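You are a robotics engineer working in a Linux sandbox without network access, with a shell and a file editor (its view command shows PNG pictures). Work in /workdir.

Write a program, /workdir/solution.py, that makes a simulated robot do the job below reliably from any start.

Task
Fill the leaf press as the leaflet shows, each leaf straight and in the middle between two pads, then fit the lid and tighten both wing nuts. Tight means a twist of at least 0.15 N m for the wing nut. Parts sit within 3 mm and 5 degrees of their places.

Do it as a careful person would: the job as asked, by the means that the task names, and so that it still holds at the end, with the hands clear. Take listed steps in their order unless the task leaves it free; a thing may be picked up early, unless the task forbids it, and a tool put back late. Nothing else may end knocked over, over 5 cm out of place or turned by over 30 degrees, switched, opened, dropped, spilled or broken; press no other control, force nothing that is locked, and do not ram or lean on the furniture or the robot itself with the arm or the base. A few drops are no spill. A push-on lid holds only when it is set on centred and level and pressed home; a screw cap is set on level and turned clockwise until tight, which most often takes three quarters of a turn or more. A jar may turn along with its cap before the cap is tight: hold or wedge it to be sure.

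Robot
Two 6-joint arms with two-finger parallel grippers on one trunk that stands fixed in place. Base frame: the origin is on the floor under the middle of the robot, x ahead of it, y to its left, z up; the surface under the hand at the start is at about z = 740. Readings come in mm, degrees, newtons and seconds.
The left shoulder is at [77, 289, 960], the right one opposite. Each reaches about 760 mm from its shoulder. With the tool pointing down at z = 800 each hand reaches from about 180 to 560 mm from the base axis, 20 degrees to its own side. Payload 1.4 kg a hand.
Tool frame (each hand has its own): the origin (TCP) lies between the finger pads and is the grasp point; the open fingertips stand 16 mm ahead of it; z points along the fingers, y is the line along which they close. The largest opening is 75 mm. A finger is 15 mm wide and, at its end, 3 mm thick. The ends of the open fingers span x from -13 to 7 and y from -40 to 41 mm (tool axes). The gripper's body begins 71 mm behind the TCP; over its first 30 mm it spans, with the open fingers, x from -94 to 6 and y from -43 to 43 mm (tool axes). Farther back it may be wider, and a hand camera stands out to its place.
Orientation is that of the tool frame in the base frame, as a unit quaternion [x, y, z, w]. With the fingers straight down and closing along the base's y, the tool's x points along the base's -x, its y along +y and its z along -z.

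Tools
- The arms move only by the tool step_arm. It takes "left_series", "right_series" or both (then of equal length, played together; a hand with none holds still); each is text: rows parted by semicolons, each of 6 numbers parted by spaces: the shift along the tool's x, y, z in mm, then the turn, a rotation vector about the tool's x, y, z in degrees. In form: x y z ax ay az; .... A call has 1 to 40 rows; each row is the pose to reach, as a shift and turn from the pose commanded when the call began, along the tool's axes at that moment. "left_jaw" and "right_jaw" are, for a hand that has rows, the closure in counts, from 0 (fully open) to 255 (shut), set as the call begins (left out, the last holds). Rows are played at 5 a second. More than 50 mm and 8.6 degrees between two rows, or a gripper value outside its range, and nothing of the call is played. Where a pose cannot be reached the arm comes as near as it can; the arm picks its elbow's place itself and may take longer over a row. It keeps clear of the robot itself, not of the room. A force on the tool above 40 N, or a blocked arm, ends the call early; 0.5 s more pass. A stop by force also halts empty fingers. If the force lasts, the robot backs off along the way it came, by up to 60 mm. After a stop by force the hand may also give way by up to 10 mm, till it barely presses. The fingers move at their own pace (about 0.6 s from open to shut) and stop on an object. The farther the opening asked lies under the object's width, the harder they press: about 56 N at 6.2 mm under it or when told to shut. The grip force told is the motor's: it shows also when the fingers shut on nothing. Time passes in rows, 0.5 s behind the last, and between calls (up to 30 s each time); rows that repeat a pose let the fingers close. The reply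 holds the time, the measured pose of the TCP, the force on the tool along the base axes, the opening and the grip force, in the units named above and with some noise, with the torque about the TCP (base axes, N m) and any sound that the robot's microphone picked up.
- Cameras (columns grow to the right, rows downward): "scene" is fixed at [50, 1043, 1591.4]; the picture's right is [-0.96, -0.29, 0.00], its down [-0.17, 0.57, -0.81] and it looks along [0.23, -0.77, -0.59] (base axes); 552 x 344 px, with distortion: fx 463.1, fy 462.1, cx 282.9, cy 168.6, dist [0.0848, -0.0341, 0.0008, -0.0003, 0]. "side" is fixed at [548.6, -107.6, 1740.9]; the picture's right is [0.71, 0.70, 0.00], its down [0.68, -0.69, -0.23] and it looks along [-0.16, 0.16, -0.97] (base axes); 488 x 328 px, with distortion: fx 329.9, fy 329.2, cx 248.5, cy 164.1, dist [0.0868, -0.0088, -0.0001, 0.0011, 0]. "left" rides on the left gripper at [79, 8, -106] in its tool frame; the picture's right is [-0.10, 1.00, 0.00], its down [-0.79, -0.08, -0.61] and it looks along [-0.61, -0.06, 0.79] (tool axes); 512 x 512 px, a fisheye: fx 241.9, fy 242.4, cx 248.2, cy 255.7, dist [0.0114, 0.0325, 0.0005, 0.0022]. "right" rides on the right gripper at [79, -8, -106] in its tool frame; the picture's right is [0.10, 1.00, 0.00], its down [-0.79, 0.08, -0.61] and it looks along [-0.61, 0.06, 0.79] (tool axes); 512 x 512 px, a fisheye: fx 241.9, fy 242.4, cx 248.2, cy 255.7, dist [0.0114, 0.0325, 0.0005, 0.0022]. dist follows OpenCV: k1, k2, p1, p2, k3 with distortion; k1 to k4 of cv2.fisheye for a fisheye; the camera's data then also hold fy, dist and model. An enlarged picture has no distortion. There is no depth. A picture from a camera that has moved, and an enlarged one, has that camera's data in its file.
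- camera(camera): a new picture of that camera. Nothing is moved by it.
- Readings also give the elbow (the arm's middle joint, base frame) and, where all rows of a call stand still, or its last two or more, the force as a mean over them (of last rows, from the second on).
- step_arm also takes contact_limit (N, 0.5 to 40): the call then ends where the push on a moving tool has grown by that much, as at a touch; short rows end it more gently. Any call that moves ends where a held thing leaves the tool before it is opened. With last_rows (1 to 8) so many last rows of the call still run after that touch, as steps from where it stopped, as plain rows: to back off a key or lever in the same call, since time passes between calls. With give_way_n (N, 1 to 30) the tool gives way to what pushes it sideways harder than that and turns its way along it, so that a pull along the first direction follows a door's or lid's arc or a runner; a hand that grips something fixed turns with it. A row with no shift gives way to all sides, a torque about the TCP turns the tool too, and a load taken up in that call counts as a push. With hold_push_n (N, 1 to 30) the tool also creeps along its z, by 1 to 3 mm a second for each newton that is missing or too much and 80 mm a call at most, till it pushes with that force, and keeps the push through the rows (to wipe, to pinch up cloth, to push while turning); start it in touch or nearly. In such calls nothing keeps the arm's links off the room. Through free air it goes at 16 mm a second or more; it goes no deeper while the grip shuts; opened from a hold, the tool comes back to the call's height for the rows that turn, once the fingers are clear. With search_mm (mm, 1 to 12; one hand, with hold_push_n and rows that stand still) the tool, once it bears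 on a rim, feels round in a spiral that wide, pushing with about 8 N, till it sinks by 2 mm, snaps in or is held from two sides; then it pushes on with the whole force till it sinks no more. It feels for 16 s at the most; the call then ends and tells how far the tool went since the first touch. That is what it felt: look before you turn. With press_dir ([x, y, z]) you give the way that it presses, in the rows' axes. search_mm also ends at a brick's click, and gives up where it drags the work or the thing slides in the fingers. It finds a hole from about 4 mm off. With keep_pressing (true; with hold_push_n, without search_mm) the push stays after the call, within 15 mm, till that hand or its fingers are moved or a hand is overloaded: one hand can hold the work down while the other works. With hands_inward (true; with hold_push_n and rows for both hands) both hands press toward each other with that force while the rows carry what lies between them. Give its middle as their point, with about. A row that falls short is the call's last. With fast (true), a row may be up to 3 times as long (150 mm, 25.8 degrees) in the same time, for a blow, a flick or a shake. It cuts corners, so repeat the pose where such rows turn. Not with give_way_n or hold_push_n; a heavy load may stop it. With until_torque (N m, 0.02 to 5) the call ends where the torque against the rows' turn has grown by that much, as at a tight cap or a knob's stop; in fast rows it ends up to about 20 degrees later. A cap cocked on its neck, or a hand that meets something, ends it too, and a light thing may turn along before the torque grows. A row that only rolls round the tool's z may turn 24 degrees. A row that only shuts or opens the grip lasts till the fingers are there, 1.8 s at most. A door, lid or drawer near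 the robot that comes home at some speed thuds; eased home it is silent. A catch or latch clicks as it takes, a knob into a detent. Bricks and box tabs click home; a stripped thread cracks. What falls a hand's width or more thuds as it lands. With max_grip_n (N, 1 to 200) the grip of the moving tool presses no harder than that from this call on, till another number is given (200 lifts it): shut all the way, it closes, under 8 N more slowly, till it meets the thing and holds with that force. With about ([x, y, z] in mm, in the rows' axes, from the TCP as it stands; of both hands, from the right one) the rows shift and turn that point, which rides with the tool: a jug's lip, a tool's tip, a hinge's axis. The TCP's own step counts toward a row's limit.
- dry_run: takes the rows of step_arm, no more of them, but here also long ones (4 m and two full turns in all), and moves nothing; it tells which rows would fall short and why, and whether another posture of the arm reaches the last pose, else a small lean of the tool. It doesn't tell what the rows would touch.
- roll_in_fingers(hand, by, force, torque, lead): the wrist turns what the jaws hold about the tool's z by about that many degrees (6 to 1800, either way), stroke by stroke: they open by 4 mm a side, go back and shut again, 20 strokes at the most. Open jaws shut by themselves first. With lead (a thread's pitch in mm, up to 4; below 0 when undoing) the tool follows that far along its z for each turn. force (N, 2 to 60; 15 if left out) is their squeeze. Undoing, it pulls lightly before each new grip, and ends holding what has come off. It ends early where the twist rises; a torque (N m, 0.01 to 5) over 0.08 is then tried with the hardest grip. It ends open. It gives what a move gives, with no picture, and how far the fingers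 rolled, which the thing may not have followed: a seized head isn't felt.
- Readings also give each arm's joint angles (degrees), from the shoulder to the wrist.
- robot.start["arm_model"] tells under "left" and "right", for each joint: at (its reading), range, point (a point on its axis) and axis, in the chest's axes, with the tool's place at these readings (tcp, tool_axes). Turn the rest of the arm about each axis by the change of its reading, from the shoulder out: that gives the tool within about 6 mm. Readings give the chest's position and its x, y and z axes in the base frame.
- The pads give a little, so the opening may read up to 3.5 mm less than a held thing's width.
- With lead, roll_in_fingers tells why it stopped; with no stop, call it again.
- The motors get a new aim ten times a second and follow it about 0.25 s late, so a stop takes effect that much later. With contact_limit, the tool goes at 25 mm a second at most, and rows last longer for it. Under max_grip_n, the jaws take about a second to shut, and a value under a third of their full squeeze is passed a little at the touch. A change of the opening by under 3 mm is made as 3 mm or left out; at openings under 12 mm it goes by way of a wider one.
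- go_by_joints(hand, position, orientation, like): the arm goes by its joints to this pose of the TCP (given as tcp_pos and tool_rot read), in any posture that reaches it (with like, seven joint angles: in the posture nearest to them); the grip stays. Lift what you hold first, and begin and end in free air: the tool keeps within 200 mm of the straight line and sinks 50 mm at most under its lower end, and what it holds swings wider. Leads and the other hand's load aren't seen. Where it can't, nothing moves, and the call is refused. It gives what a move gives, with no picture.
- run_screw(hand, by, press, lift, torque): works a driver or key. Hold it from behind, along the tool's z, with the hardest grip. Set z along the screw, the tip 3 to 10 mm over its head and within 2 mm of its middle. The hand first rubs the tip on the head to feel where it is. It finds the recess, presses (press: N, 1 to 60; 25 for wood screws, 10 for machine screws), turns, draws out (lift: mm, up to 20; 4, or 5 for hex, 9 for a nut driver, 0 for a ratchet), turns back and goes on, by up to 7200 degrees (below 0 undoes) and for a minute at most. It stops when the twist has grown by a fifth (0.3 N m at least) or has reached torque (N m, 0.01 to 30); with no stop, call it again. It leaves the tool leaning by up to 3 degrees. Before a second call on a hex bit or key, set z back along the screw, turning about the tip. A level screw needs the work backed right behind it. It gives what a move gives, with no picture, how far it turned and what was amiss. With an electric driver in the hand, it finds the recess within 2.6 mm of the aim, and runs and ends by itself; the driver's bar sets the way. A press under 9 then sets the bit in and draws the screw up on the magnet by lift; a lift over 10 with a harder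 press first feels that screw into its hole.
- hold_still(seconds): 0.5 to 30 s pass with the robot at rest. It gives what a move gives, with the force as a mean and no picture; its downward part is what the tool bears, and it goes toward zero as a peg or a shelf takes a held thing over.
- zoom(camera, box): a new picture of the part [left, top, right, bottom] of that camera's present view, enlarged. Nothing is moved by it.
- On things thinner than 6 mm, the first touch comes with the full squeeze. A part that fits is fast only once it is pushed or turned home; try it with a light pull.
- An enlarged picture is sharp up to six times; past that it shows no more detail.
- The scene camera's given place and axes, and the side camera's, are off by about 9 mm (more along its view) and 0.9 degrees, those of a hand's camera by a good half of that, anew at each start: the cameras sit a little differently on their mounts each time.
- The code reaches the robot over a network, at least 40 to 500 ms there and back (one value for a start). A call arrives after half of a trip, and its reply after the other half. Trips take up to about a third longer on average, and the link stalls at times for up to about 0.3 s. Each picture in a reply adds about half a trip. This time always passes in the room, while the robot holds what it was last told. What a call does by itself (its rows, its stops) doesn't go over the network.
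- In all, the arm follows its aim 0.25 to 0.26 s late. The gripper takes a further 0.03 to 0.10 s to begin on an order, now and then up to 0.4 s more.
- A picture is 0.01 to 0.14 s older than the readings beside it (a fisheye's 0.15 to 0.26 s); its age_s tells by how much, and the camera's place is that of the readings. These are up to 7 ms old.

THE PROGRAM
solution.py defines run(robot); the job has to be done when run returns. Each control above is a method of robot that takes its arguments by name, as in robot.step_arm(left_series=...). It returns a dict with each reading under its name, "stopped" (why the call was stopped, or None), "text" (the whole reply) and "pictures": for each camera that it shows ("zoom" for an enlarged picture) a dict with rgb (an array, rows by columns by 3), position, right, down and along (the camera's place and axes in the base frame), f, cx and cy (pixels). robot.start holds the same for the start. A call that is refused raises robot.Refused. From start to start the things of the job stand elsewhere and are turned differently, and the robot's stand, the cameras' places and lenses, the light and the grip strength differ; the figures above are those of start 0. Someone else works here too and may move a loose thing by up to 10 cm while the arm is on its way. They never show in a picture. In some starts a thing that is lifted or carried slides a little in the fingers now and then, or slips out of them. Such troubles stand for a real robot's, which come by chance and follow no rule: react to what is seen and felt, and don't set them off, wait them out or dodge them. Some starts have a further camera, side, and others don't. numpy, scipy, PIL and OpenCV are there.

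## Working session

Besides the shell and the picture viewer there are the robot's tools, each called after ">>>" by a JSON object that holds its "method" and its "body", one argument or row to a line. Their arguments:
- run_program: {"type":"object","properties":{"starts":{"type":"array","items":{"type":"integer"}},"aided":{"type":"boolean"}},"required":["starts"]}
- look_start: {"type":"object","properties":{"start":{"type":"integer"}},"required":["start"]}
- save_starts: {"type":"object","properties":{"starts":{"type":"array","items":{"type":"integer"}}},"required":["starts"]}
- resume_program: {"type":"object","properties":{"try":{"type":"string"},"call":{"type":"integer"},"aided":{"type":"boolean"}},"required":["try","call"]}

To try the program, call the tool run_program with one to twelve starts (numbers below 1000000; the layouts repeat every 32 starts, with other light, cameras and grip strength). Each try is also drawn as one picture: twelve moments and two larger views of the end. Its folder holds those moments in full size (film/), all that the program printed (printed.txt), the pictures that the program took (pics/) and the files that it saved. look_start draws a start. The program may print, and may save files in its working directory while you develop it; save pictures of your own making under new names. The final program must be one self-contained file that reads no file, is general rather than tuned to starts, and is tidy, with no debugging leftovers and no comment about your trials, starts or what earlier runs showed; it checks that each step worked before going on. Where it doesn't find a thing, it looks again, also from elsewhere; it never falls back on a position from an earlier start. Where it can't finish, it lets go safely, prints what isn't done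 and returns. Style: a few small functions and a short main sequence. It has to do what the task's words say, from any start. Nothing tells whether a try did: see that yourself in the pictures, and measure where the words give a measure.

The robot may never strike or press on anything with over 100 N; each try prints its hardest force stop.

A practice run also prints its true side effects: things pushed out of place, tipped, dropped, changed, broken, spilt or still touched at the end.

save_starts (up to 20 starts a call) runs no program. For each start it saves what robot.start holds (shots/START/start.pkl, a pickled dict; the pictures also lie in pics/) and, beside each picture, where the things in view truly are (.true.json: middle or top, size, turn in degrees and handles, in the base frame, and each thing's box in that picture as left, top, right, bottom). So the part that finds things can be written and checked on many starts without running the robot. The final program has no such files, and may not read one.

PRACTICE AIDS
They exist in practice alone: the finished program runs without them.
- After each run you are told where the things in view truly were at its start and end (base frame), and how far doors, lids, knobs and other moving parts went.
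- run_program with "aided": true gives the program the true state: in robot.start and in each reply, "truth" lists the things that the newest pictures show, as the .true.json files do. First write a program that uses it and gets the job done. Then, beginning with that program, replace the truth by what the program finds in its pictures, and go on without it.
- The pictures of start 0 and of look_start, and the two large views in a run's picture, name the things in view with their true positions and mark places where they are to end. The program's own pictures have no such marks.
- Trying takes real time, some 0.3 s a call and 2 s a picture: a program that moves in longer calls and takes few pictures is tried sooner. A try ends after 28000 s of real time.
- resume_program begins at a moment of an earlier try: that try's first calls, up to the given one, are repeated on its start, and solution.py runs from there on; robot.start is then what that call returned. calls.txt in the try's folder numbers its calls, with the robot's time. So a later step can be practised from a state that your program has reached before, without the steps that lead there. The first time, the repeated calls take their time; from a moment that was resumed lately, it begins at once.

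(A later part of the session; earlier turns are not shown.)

View /workdir/runs/044_start153/film.png

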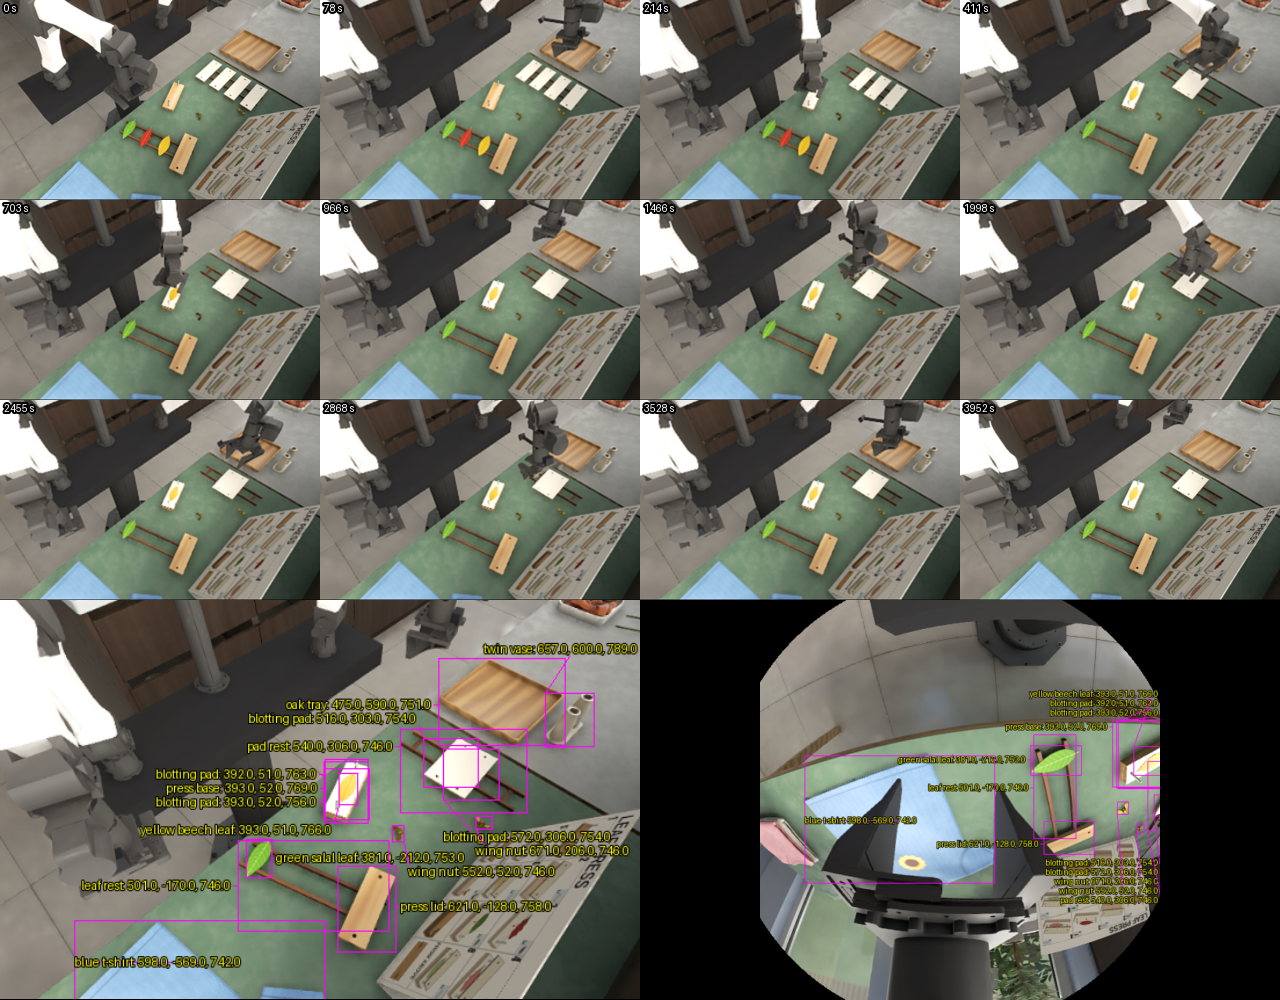

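```bash
cd /workdir && cat src/f_layers.py
```

```text
# ---------------------------------------------------------------- carrying flat parts

LOW_CRUISE = 28
"""How far a part is lifted to clear the rests and the nuts."""
LEAF_PLAY = 1.5
"""How far off the middle a leaf may lie before it is taken up again."""


def grasps(kind, exact):
    """Ways to hold a flat part by its long edges, in its own frame; exact ones show all of it to the camera."""
    places = (0, -10, 10) if exact else (0, -10, 10, -45, 45, -62, 62, -70, 70)
    if kind.is_leaf:
        places = [STATIONS[np.argmax(BLADES[kind.shape.material])]]
    tilts = (0, 10, 20, -10, -20) if exact else (0, 10, 20, 30, 38, 45, 48, -10, -20)
    for along, tilt in sorted(product(places, tilts), key=lambda way: 2 * abs(way[0]) + abs(way[1])):
        for flip in (0, 180):
            yield tips_at(along, 0, -kind.depth, flip, tilt)


def opening(kind):
    return kind.width + (12 if kind.is_leaf else 16)


def off_the_floor(cell, kind, pose, grasp):
    """The grasp, raised as far as the fingertips need. A leaf that lies flat on something needs them to touch it."""
    floor = lowest(pose, kind.corners * [1, 1, 0])
    if kind is BASE:
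        floor -= FEET
    elif floor > TABLE + REST / 2 and not covered(cell.press, HALF_LENGTH, HALF_WIDTH)[cells_of(pose[:3, 3])]:
        floor -= REST
    depth = floor + (-1.5 if kind.is_leaf else 0.7) - lowest(pose @ grasp, fingertips(opening(kind)))
    return shift(z=max(depth, 0)) @ grasp


def plan_move(cell, kind, pose, goals, into_press=False):
    """An arm, a grasp and the first of the goals to which they can bring the part, or None."""
    here = cell.chart.heights(None if kind is BASE or apart(pose, cell.press) < 30 else cell.press)
    there = cell.chart.heights() if into_press else here
    lift = shift(z=BOLT_TOP + 2 - cell.filling if into_press else LOW_CRUISE - 10)
    holds = [off_the_floor(cell, kind, pose, grasp) for grasp in grasps(kind, into_press)]
    holds = [grasp for grasp in holds if spares_bolts(pose @ grasp, cell.press, opening(kind))]
    arms, spare = cell.by_distance(pose[:3, 3]), 7 * (1 + cell.misses % 4)
    for group in ([arm] for arm in arms) if into_press else [arms]:
        ways = [(arm, grasp) for grasp, arm in product(holds, group)
                if clears(pose @ grasp, here) and arm.can_grasp(pose @ grasp, spare)]
        for goal, (arm, grasp) in product(goals, ways):
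            if clears(goal @ grasp, there) and arm.reaches(goal @ grasp) and arm.can_grasp(lift @ goal @ grasp, 12):
                return arm, grasp, goal
    return None


def pick(cell, arm, kind, pose, grasp):
    """Takes hold of a part that was seen at this pose. Returns its pose in the hand, or None if it lies elsewhere."""
    cell.use(arm).travel(arm.over(pose @ grasp, 50), opening(kind))
    if kind is BASE:
        seen = None if cell.sight_press(arm) is None else cell.press
    else:
        seen = cell.sight(arm, kind, pose, known=True)
    if seen is None or apart(seen, pose) > 25 or abs(wrap(yaw_of(seen) - yaw_of(pose))) > 12:
        return None
    hand = seen @ off_the_floor(cell, kind, seen, grasp)
    if not arm.reaches(hand, shift(z=6) @ hand, room=0.6):
        cell.misses += 1
        return None
    cell.misses = 0
    arm.settle(hand, within=1.2, tries=2)
    blocked = arm.pose[2, 3] - hand[2, 3]
    if blocked > 3:
        arm.settle(shift(z=blocked - 1.5) @ hand, tries=1)
    held = inv(arm.pose) @ seen
    arm.take(kind.squeeze, carry(held, kind.shape.points))
    if not kind.width - 7 < arm.width < kind.width + 3:
        raise Trouble(f"the {kind.name} is not between the fingers")
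    return held


def set_down(arm, hand, width, lift=LOW_CRUISE):
    """Carries what the hand holds low over the table to this pose of the hand, and lets go."""
    arm.travel(arm.over(hand, 20), height=hand[2, 3] + lift)
    arm.slide(hand, step=5)
    arm.release(width)
    arm.rise(45)


def raking_path(kind, pose, pull, hand, along, behind):
    """The hands that set the fingertips behind a part's long edge, draw it along and leave it, and where it then is."""
    side, way = -np.sign(pose[:2, 1] @ pull), norm(pull)
    edge = level(*carry(pose, [along, side * kind.width / 2, kind.thickness]), yaw_of(pose) + side * 90)
    room = edge[2, 3] - min(lowest(pose, kind.corners), TABLE)
    depth = min(8, max(room - 1, 3)) if behind > 0 else 6
    path = (behind, 5), (behind, -depth), (min(behind, 0) - way, -depth), (min(behind, 0) - way + 6, 12)
    hands = [edge @ shift(x + 4, 0, z) @ hand for x, z in path]
    return hands, edge @ shift(-0.4 * way if along else -way) @ inv(edge) @ pose


def raking_ways(cell, kind, pose):
    """Arm, opening and path details that bring a part out from the beam, or else nearer, the lid by its nearer end."""
    for behind, arm in product((14, 9, 4, -12), cell.by_distance(pose[:3, 3])):
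        if pose[0, 3] < BEAM_FRONT + 115:
            for lean, yaw in product((25, 35), (90, -90)):
                yield arm, 0, (np.array([45, 0]), turn(y=-lean) @ tips_at(0, 0, 0, yaw), 0, behind)
            continue
        along = min((-55, 55), key=lambda x: arm.distance(carry(pose, [x, 0, 0]))) if kind is LID else 0
        way = 40 if along else np.clip(arm.distance(pose[:3, 3]) - 460, 40, 95)
        pull = -way * turn(z=arm.bearing(pose[:3, 3]))[:2, 0]
        for tilt in (30, 38, 44, 48):
            yield arm, 20 if along else OPEN, (pull, tips_at(0, 0, 0, 0, tilt), along, behind)


def rake(cell, kind, pose):
    """Draws a part into reach with the fingertips. Returns about where it then is."""
    heights = cell.chart.heights(cell.press)
    for arm, width, details in raking_ways(cell, kind, pose):
        path = raking_path(kind, pose, *details)[0]
        if clears(path[1], heights, width) and arm.reaches(*path, path[0] @ shift(z=-45), width=width):
            cell.use(arm).release(width)
            arm.travel(path[0] @ shift(z=-45))
            seen = cell.sight(arm, kind, pose, known=True)
            if seen is None or apart(seen, pose) > 20:
                return pose
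            path, then = raking_path(kind, seen, *details)
            if arm.reaches(*path, room=0.6, width=width):
                for hand in path:
                    arm.slide(hand, step=6)
                return then
    raise Trouble(f"the {kind.name} lies out of reach")


def spare_places(cell, kind, pose):
    """Bare places on the table for a loose part, the handiest first."""
    places = cell.chart.places(HALF_LENGTH, HALF_WIDTH, range(0, 180, 30), cell.press)
    reach = np.min([norm(places[:, :2] - arm.pivots[0, :2], axis=1) for arm in cell.arms], axis=0)
    cramped = np.maximum(110 - norm(places[:, :2] - cell.press[:2, 3], axis=1), 0)
    cost = (2 * np.maximum(abs(reach - 380) - 50, 0) + 0.2 * norm(places[:, :2] - pose[:2, 3], axis=1)
            + 2 * cramped - 3 * np.minimum(places[:, 3], 35))
    return [level(x, y, TABLE, yaw + flip) for x, y, yaw, _ in places[np.argsort(cost)[:40]] for flip in (0, 180)]


def move_aside(cell, kind, pose):
    """Brings a part to where it is in nobody's way and easy to take. Returns about where it then is."""
    plan = None if kind.is_leaf else plan_move(cell, kind, pose, spare_places(cell, kind, pose))
    if plan is None:
        return rake(cell, kind, pose)
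    arm, grasp, goal = plan
    held = pick(cell, arm, kind, pose, grasp)
    if held is None:
        return pose
    arm.rise(LOW_CRUISE + 10)
    set_down(arm, goal @ inv(arm.measure_load(kind.shape, held)), OPEN, lift=75)
    return goal


def free_the_leaves(cell):
    """Moves the lid aside if it lies on a leaf or too close to one."""
    lid = None
    for _ in range(4):
        lid = cell.lid = cell.locate(LID, lid)
        arm = cell.use(cell.nearest_arm(lid[:3, 3]))
        arm.face(lid[:3, 3], 130)
        rgb, valid = from_above(arm.look(), REST + LEAF)
        leaves = np.any([colour_mask(colour, rgb) for colour in BLADES], axis=0) & valid
        leaves &= ~covered(flattened(lid), HALF_LENGTH, HALF_WIDTH)
        leaves = cv2.morphologyEx(leaves.astype(np.uint8), cv2.MORPH_OPEN, disc(5)) > 0
        margin = max(16, 1.3 * tilt_of(lid))
        if not (leaves & covered(flattened(lid), HALF_LENGTH + margin, HALF_WIDTH + margin)).any():
            return
        lid = move_aside(cell, LID, lid)
    raise Trouble("the lid cannot be moved off the leaves")


# ---------------------------------------------------------------- filling the press

def next_place(cell, kind, flip=0):
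    """Where the next layer is to lie.

    The pads may yet shift on the bolts and take the leaves along, so a leaf's place is midway between the middle
    of the press and that of the pad beneath it.
    """
    return cell.press @ shift(*cell.top_offset * kind.is_leaf / 2, cell.filling) @ turn(z=flip)


def places_in_press(cell, kind):
    """Both ways round in which a layer can lie; leaves point the same way if they can."""
    return [next_place(cell, kind, flip) for flip in (cell.leaf_flip, 180 - cell.leaf_flip)]


def askance(cell, arm, hand):
    """This pose of the hand, shifted along the press so that the camera does not look straight down a bolt."""
    camera = (inv(cell.press) @ hand @ arm.mount)[0, 3]
    inner, outer = min(abs(camera), BOLT_X - 30), max(abs(camera), BOLT_X + 30)
    views = [cell.press @ shift(np.sign(camera) * x - camera) @ inv(cell.press) @ hand
             for x in ((inner, outer) if abs(camera) < BOLT_X else (outer, inner))]
    return next((T for T in views if arm.reaches(T, shift(z=8) @ T)), hand)


def aim_at_press(cell, arm, hand):
    """Measures the press with the empty hand nearly where it will hold the part. Returns whether it was there."""
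    before, view = cell.press, askance(cell, arm, hand)
    cell.use(arm).travel(shift(z=8) @ view, OPEN)
    arm.settle(view, tries=1)
    if cell.sight_press(arm) is None:
        cell.hint = cell.press @ shift(z=cell.filling)
        cell.find_press()
        return False
    return apart(cell.press, before) < 12


def hides_press(cell, pose):
    return (covered(cell.press, HALF_LENGTH, HALF_WIDTH) & covered(flattened(pose), HALF_LENGTH, HALF_WIDTH)).any()


def find_part(cell, kind):
    """Finds a loose part. A leaf that is not to be seen may be under the lid, unless that lies flat on the table."""
    with suppress(Trouble):
        return cell.locate(kind, cell.hint)
    if kind.is_leaf:
        cell.lid = cell.locate(LID, cell.lid)
        if carry(cell.lid, LID.corners)[:, 2].max() > TABLE + REST / 2:
            cell.lid = move_aside(cell, LID, cell.lid)
    raise Trouble(f"no loose {kind.name} is to be seen")


def fetch(cell, kind):
    """Finds a part and lifts it. Returns the arm, the part's pose in the hand and which way round it will lie."""
    for _ in range(9):
        pose = cell.hint = find_part(cell, kind)
        plan = plan_move(cell, kind, pose, places_in_press(cell, kind), into_press=True)
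        if plan is None or not kind.is_leaf and hides_press(cell, pose):
            cell.hint = rake_or_move(cell, kind, pose)
            continue
        arm, grasp, goal = plan
        flip = abs(round(wrap(yaw_of(goal) - yaw_of(cell.press))))
        if kind.is_leaf:
            cell.leaf_flip = flip
        elif not aim_at_press(cell, arm, shift(z=BOLT_TOP + 4 - cell.filling) @ goal @ grasp):
            continue
        held = pick(cell, arm, kind, pose, grasp)
        if held is not None:
            arm.rise(LOW_CRUISE)
            return arm, arm.measure_load(kind.shape, held), flip
    raise Trouble(f"the {kind.name} cannot be picked up")


def rake_or_move(cell, kind, pose):
    arm = cell.nearest_arm(pose[:3, 3])
    crosswise = abs(wrap(yaw_of(pose) - arm.bearing(pose[:3, 3]), 180)) > 50
    if kind is BLOTTER and crosswise and arm.distance(pose[:3, 3]) > 490:
        return rake(cell, kind, pose)
    return move_aside(cell, kind, pose)


def side_views(cell, arm, held, flip):
    """Hands that hold the part beside the press, so that the camera sees both bolts. They lean only if they must."""
    back = -np.sign((inv(held) @ arm.mount)[0, 3])
    above = cell.press @ turn(z=flip) @ shift(z=BOLT_TOP + 12)
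    sides = sorted((-1, 1), key=lambda side: abs(arm.distance(carry(above, [0, 80 * side, 0])) - 380))
    views = (above @ shift(back * x, side * y, lean / 2) @ turn(x=side * lean) @ inv(held)
             for lean, (x, y), side in product((0, 12, 24), ((30, 82), (0, 72)), sides))
    return [T for T in views if arm.reaches(T)]


def look_past_load(cell, arm, held, flip):
    """Measures the press with a part in the hand, unless there is no room beside it."""
    for attempt in range(4):
        views = side_views(cell, arm, held, flip)
        if not views:
            return
        view = views[attempt % len(views)]
        cell.use(arm).travel(view, height=view[2, 3] + 30)
        if cell.sight_press(arm) is not None:
            return
        cell.find_press()
    raise Trouble("the press cannot be measured")


def side_view_error(cell, arm, held, flip):
    """Checks that the press is still where the empty hand saw it, and tells how far off the look past the load is."""
    exact = cell.press
    look_past_load(cell, arm, held, flip)
    error = inv(cell.press) @ exact
    return error if norm(error[:2, 3]) < 4.5 and abs(yaw_of(error)) < 2 else np.eye(4)


def low_over(kind, held, place, floor):
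    """The hand that holds a part just over its place, with the fingertips off the layer beneath."""
    hand = place @ inv(held)
    return shift(z=3.5 + max(floor - lowest(hand, fingertips(kind.width)), 0)) @ hand


def thread_on(cell, arm, kind, held, flip):
    """Lowers a pad or the lid over both bolts, trying a little to each side if it stays on their tips."""
    error = side_view_error(cell, arm, held, flip)
    for x, y in ((0, 0), (0, 0), (0, 1.8), (0, -1.8), (1.8, 0), (-1.8, 0)):
        press = cell.press @ error @ turn(z=flip)
        tips = press @ shift(x, y, BOLT_TOP)
        above = arm.over(tips @ inv(held), 24)
        arm.travel(above, height=above[2, 3])
        held = arm.measure_load(kind.shape, held)
        arm.settle(tips @ shift(z=4) @ inv(held), within=0.6)
        arm.slide(tips @ shift(z=-7) @ inv(held), step=2)
        now = arm.measure_load(kind.shape, held)
        if carry(inv(tips) @ arm.pose @ now, [[-BOLT_X, 0, 0], [BOLT_X, 0, 0]])[:, 2].max() < -3.2:
            arm.slide(low_over(kind, now, press @ shift(z=cell.filling), press[2, 3] + cell.stack), step=4)
            return
        arm.rise(30)
        held = arm.measure_load(kind.shape, now)
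        look_past_load(cell, arm, held, flip)
    raise Trouble(f"the {kind.name} does not go over the bolts")


def lay_leaf(cell, arm, kind, held, flip):
    """Brings a leaf down over the middle of the top pad, which shows all round it."""
    def place():
        return next_place(cell, kind, flip)

    def low():
        return low_over(kind, held, place(), place()[2, 3])

    def high():
        return place() @ shift(z=BOLT_TOP + 12 - cell.filling) @ inv(held)

    for _ in range(2):
        cell.use(arm).travel(askance(cell, arm, high()), height=high()[2, 3] + 35)
        view = cell.sight_press(arm)
        if view is not None:
            break
        look_past_load(cell, arm, held, flip)
    held = arm.measure_load(kind.shape, held, view=view)
    arm.slide(high(), step=20)
    arm.slide(shift(z=6) @ low(), step=8)
    for attempt in range(9):
        view = cell.sight_press(arm)
        held = arm.measure_load(kind.shape, held, view=view)
        off = to_six(inv(place()) @ arm.pose @ held)
        if view is not None and attempt and norm(off[:2]) < 0.45 + 0.12 * attempt and abs(off[5]) < 1.2:
            return
        arm.settle(low(), within=0.45, tries=3)
    raise Trouble(f"the {kind.name} cannot be brought over the middle of the press")


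def view_with(cell, kind):
    """A picture of the press if it looks as it would with one more layer, or else None."""
    arm, before, least = cell.working_arm(), cell.press, 0.7 if kind.is_leaf else 0.8
    cell.layers.append(kind)
    try:
        view = cell.sight_press(arm, least=least) or cell.walk_round(arm, least)
    finally:
        cell.layers.pop()
    if abs(wrap(yaw_of(cell.press) - yaw_of(before))) > 8:
        cell.press, view = before, None
    return view


def lies_right(cell, kind):
    """Whether the layer that comes next is seen to lie in its place."""
    view = view_with(cell, kind)
    if view is None:
        return False
    place = places_in_press(cell, kind)[0]
    if kind is BLOTTER:
        return not lies_open(view, cell.layers[-1] if cell.layers else BASE, place)
    spread, play = ((8, 8, 0.4, 0.5, 0.5, 8), LEAF_PLAY) if kind.is_leaf else ((8, 8, 4, 2, 2, 8), 6.0)
    found = best_fit(view, kind.shape, nearby(place, 5, 4), spread)
    off = to_six(inv(place) @ found.pose)
    return found.score > 0.7 and norm(off[:2]) < play and -4 < off[2] < 7 and norm(off[3:]) < 4


def add_layer(cell, kind):
    """Puts the next layer into the press until it lies right, as one that has slipped out over it may do already."""
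    for _ in range(5):
        if cell.hint is not None and apart(cell.hint, cell.press) < 40 and lies_right(cell, kind):
            return cell.layers.append(kind)
        arm, held, flip = fetch(cell, kind)
        (lay_leaf if kind.is_leaf else thread_on)(cell, arm, kind, held, flip)
        cell.hint = places_in_press(cell, kind)[0]
        arm.let_fall(arm.width + 13, 55)
    raise Trouble(f"the {kind.name} does not lie right")


# ---------------------------------------------------------------- when a step fails

def persist(step, cell, *details, tries=5):
    """Repeats a step, from empty hands, until it works."""
    cell.hint = None
    for _ in range(tries - 1):
        try:
            return step(cell, *details)
        except FAILURES as trouble:
            print(f"Trying again, because {trouble}.")
            empty_hands(cell)
    return step(cell, *details)


def put_back(cell, arm):
    """Returns a part to where it was taken from, unless it has slipped out, and notes about where it then is."""
    def beneath(hand):
        return level(*carry(hand, middle)[:2], TABLE + REST, yaw_of(hand))

    middle, source = arm.holding[0].mean(0), arm.source
    cell.hint = beneath(arm.pose)
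    if source is not None:
        arm.play([arm.aim] * 8)
        if arm.width > 2:
            set_down(cell.use(arm), shift(z=1) @ source, min(arm.width + 16, OPEN), lift=90)
            cell.hint = beneath(source)
    arm.holding = []


def empty_hands(cell):
    """Puts back whatever the hands hold and lifts them clear."""
    for arm in cell.arms:
        for _ in range(3):
            if arm.holding:
                with suppress(*FAILURES):
                    put_back(cell, arm)
        if arm not in cell.parked:
            with suppress(*FAILURES):
                cell.let_go(arm)
                arm.release(min(arm.width + 16, OPEN))
                arm.rise(50)
```

```bash
cd /workdir; cmp solution.py runs/044_start161/solution.py && echo "solution.py is the one that was run"; grep -n "^TIGHT" -A1 solution.py
for s in 150 151 152 153 154 155 156 157 158 159 160 161; do echo "$s: slips $(grep -c 'slipped' runs/044_start$s/printed.txt), retries $(grep -c 'Trying' runs/044_start$s/printed.txt), thuds $(grep -ci 'thud' runs/044_start$s/calls.txt), until_torque calls $(grep -c 'until_torque' runs/044_start$s/calls.txt)"; done
echo; tail -12 runs/044_start161/calls.txt | cut -c1-260; ls runs/044_start153/film
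```

```text
solution.py is the one that was run
150: slips 0, retries 0, thuds 0, until_torque calls 0
151: slips 1, retries 2, thuds 0, until_torque calls 0
152: slips 2, retries 3, thuds 0, until_torque calls 0
153: slips 0, retries 7, thuds 0, until_torque calls 0
154: slips 0, retries 0, thuds 0, until_torque calls 0
155: slips 0, retries 0, thuds 0, until_torque calls 0
156: slips 0, retries 1, thuds 0, until_torque calls 0
157: slips 0, retries 0, thuds 0, until_torque calls 0
158: slips 0, retries 0, thuds 0, until_torque calls 0
159: slips 2, retries 2, thuds 0, until_torque calls 0
160: slips 0, retries 0, thuds 0, until_torque calls 0
161: slips 0, retries 0, thuds 0, until_torque calls 0

779 1450.0 s step_arm
780 1453.2 s step_arm
781 1454.3 s step_arm
782 1455.8 s step_arm
783 1457.5 s step_arm
784 1459.8 s step_arm
785 1460.7 s step_arm
786 1462.2 s step_arm
787 1464.6 s step_arm
788 1465.5 s step_arm
789 1469.2 s step_arm
790 1470.0 s step_arm
00_0s.png
01_78s.png
02_214s.png
03_411s.png
04_703s.png
05_966s.png
06_1466s.png
07_1998s.png
08_2455s.png
09_2868s.png
10_3528s.png
11_3952s.png
```

View /workdir/runs/044_start152/film.png

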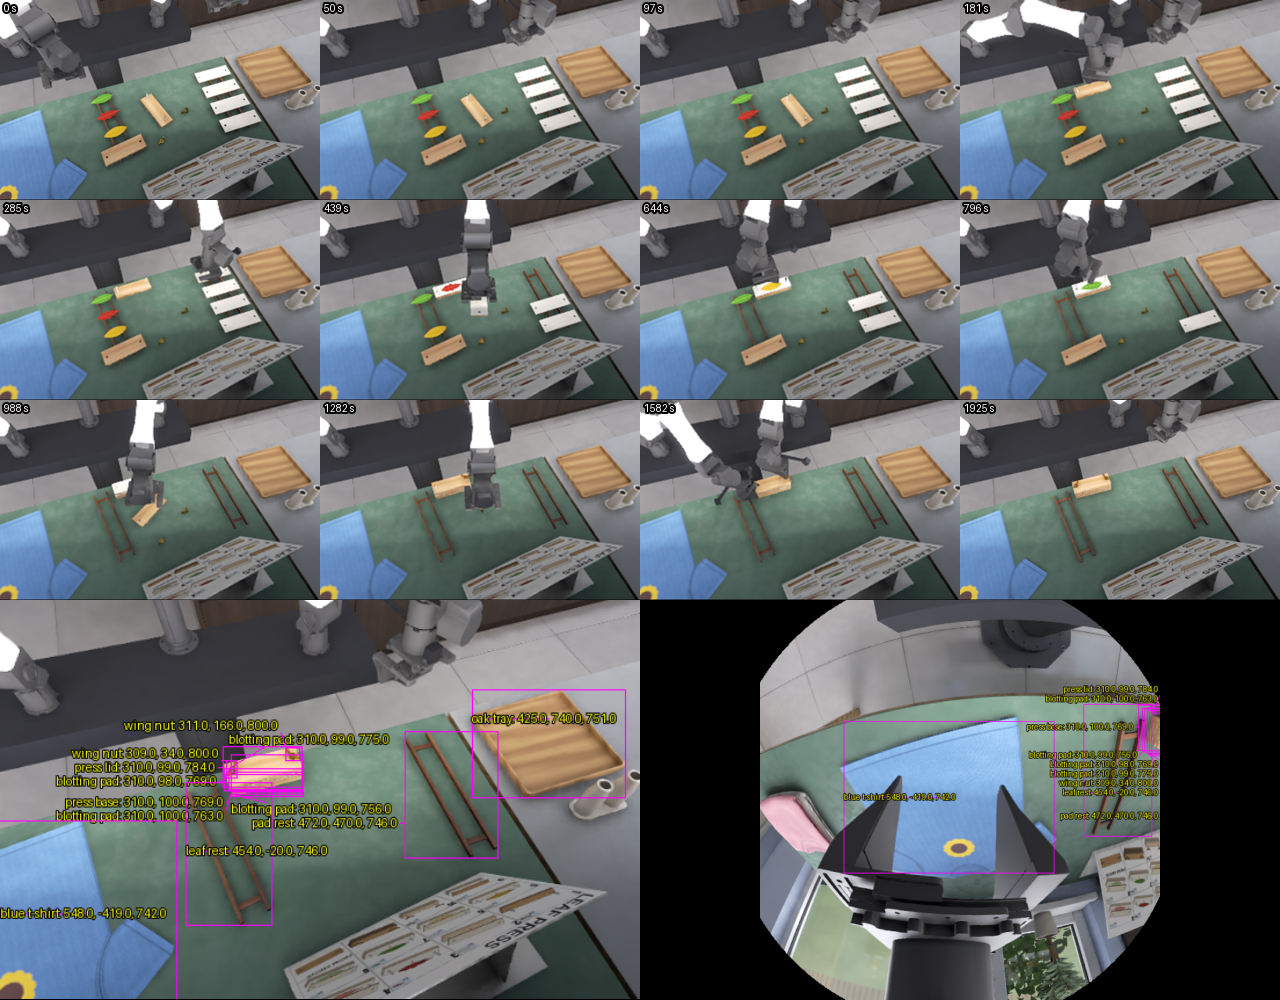

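View /workdir/runs/044_start161/film.png

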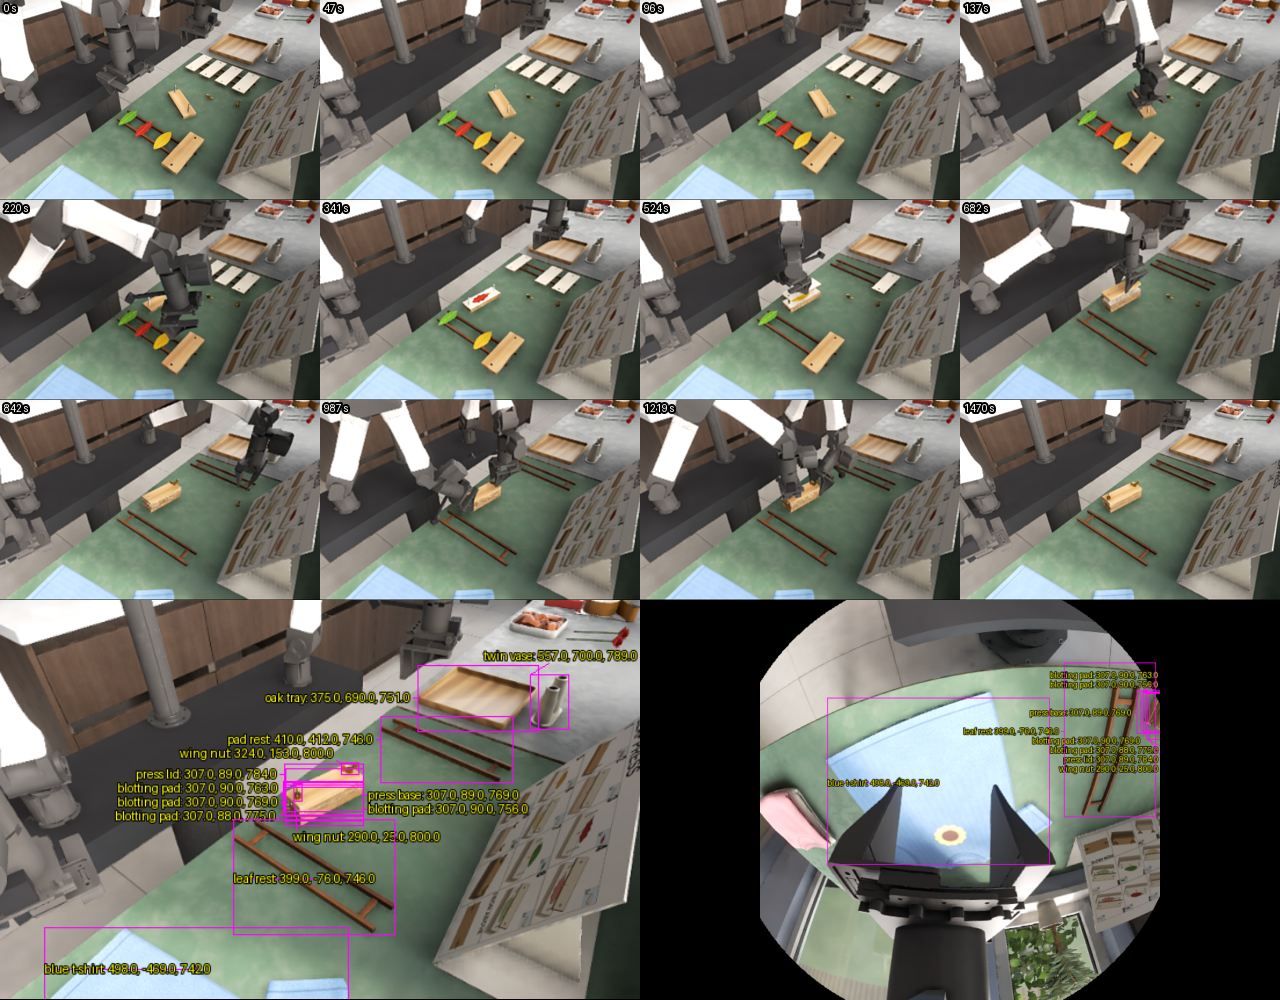

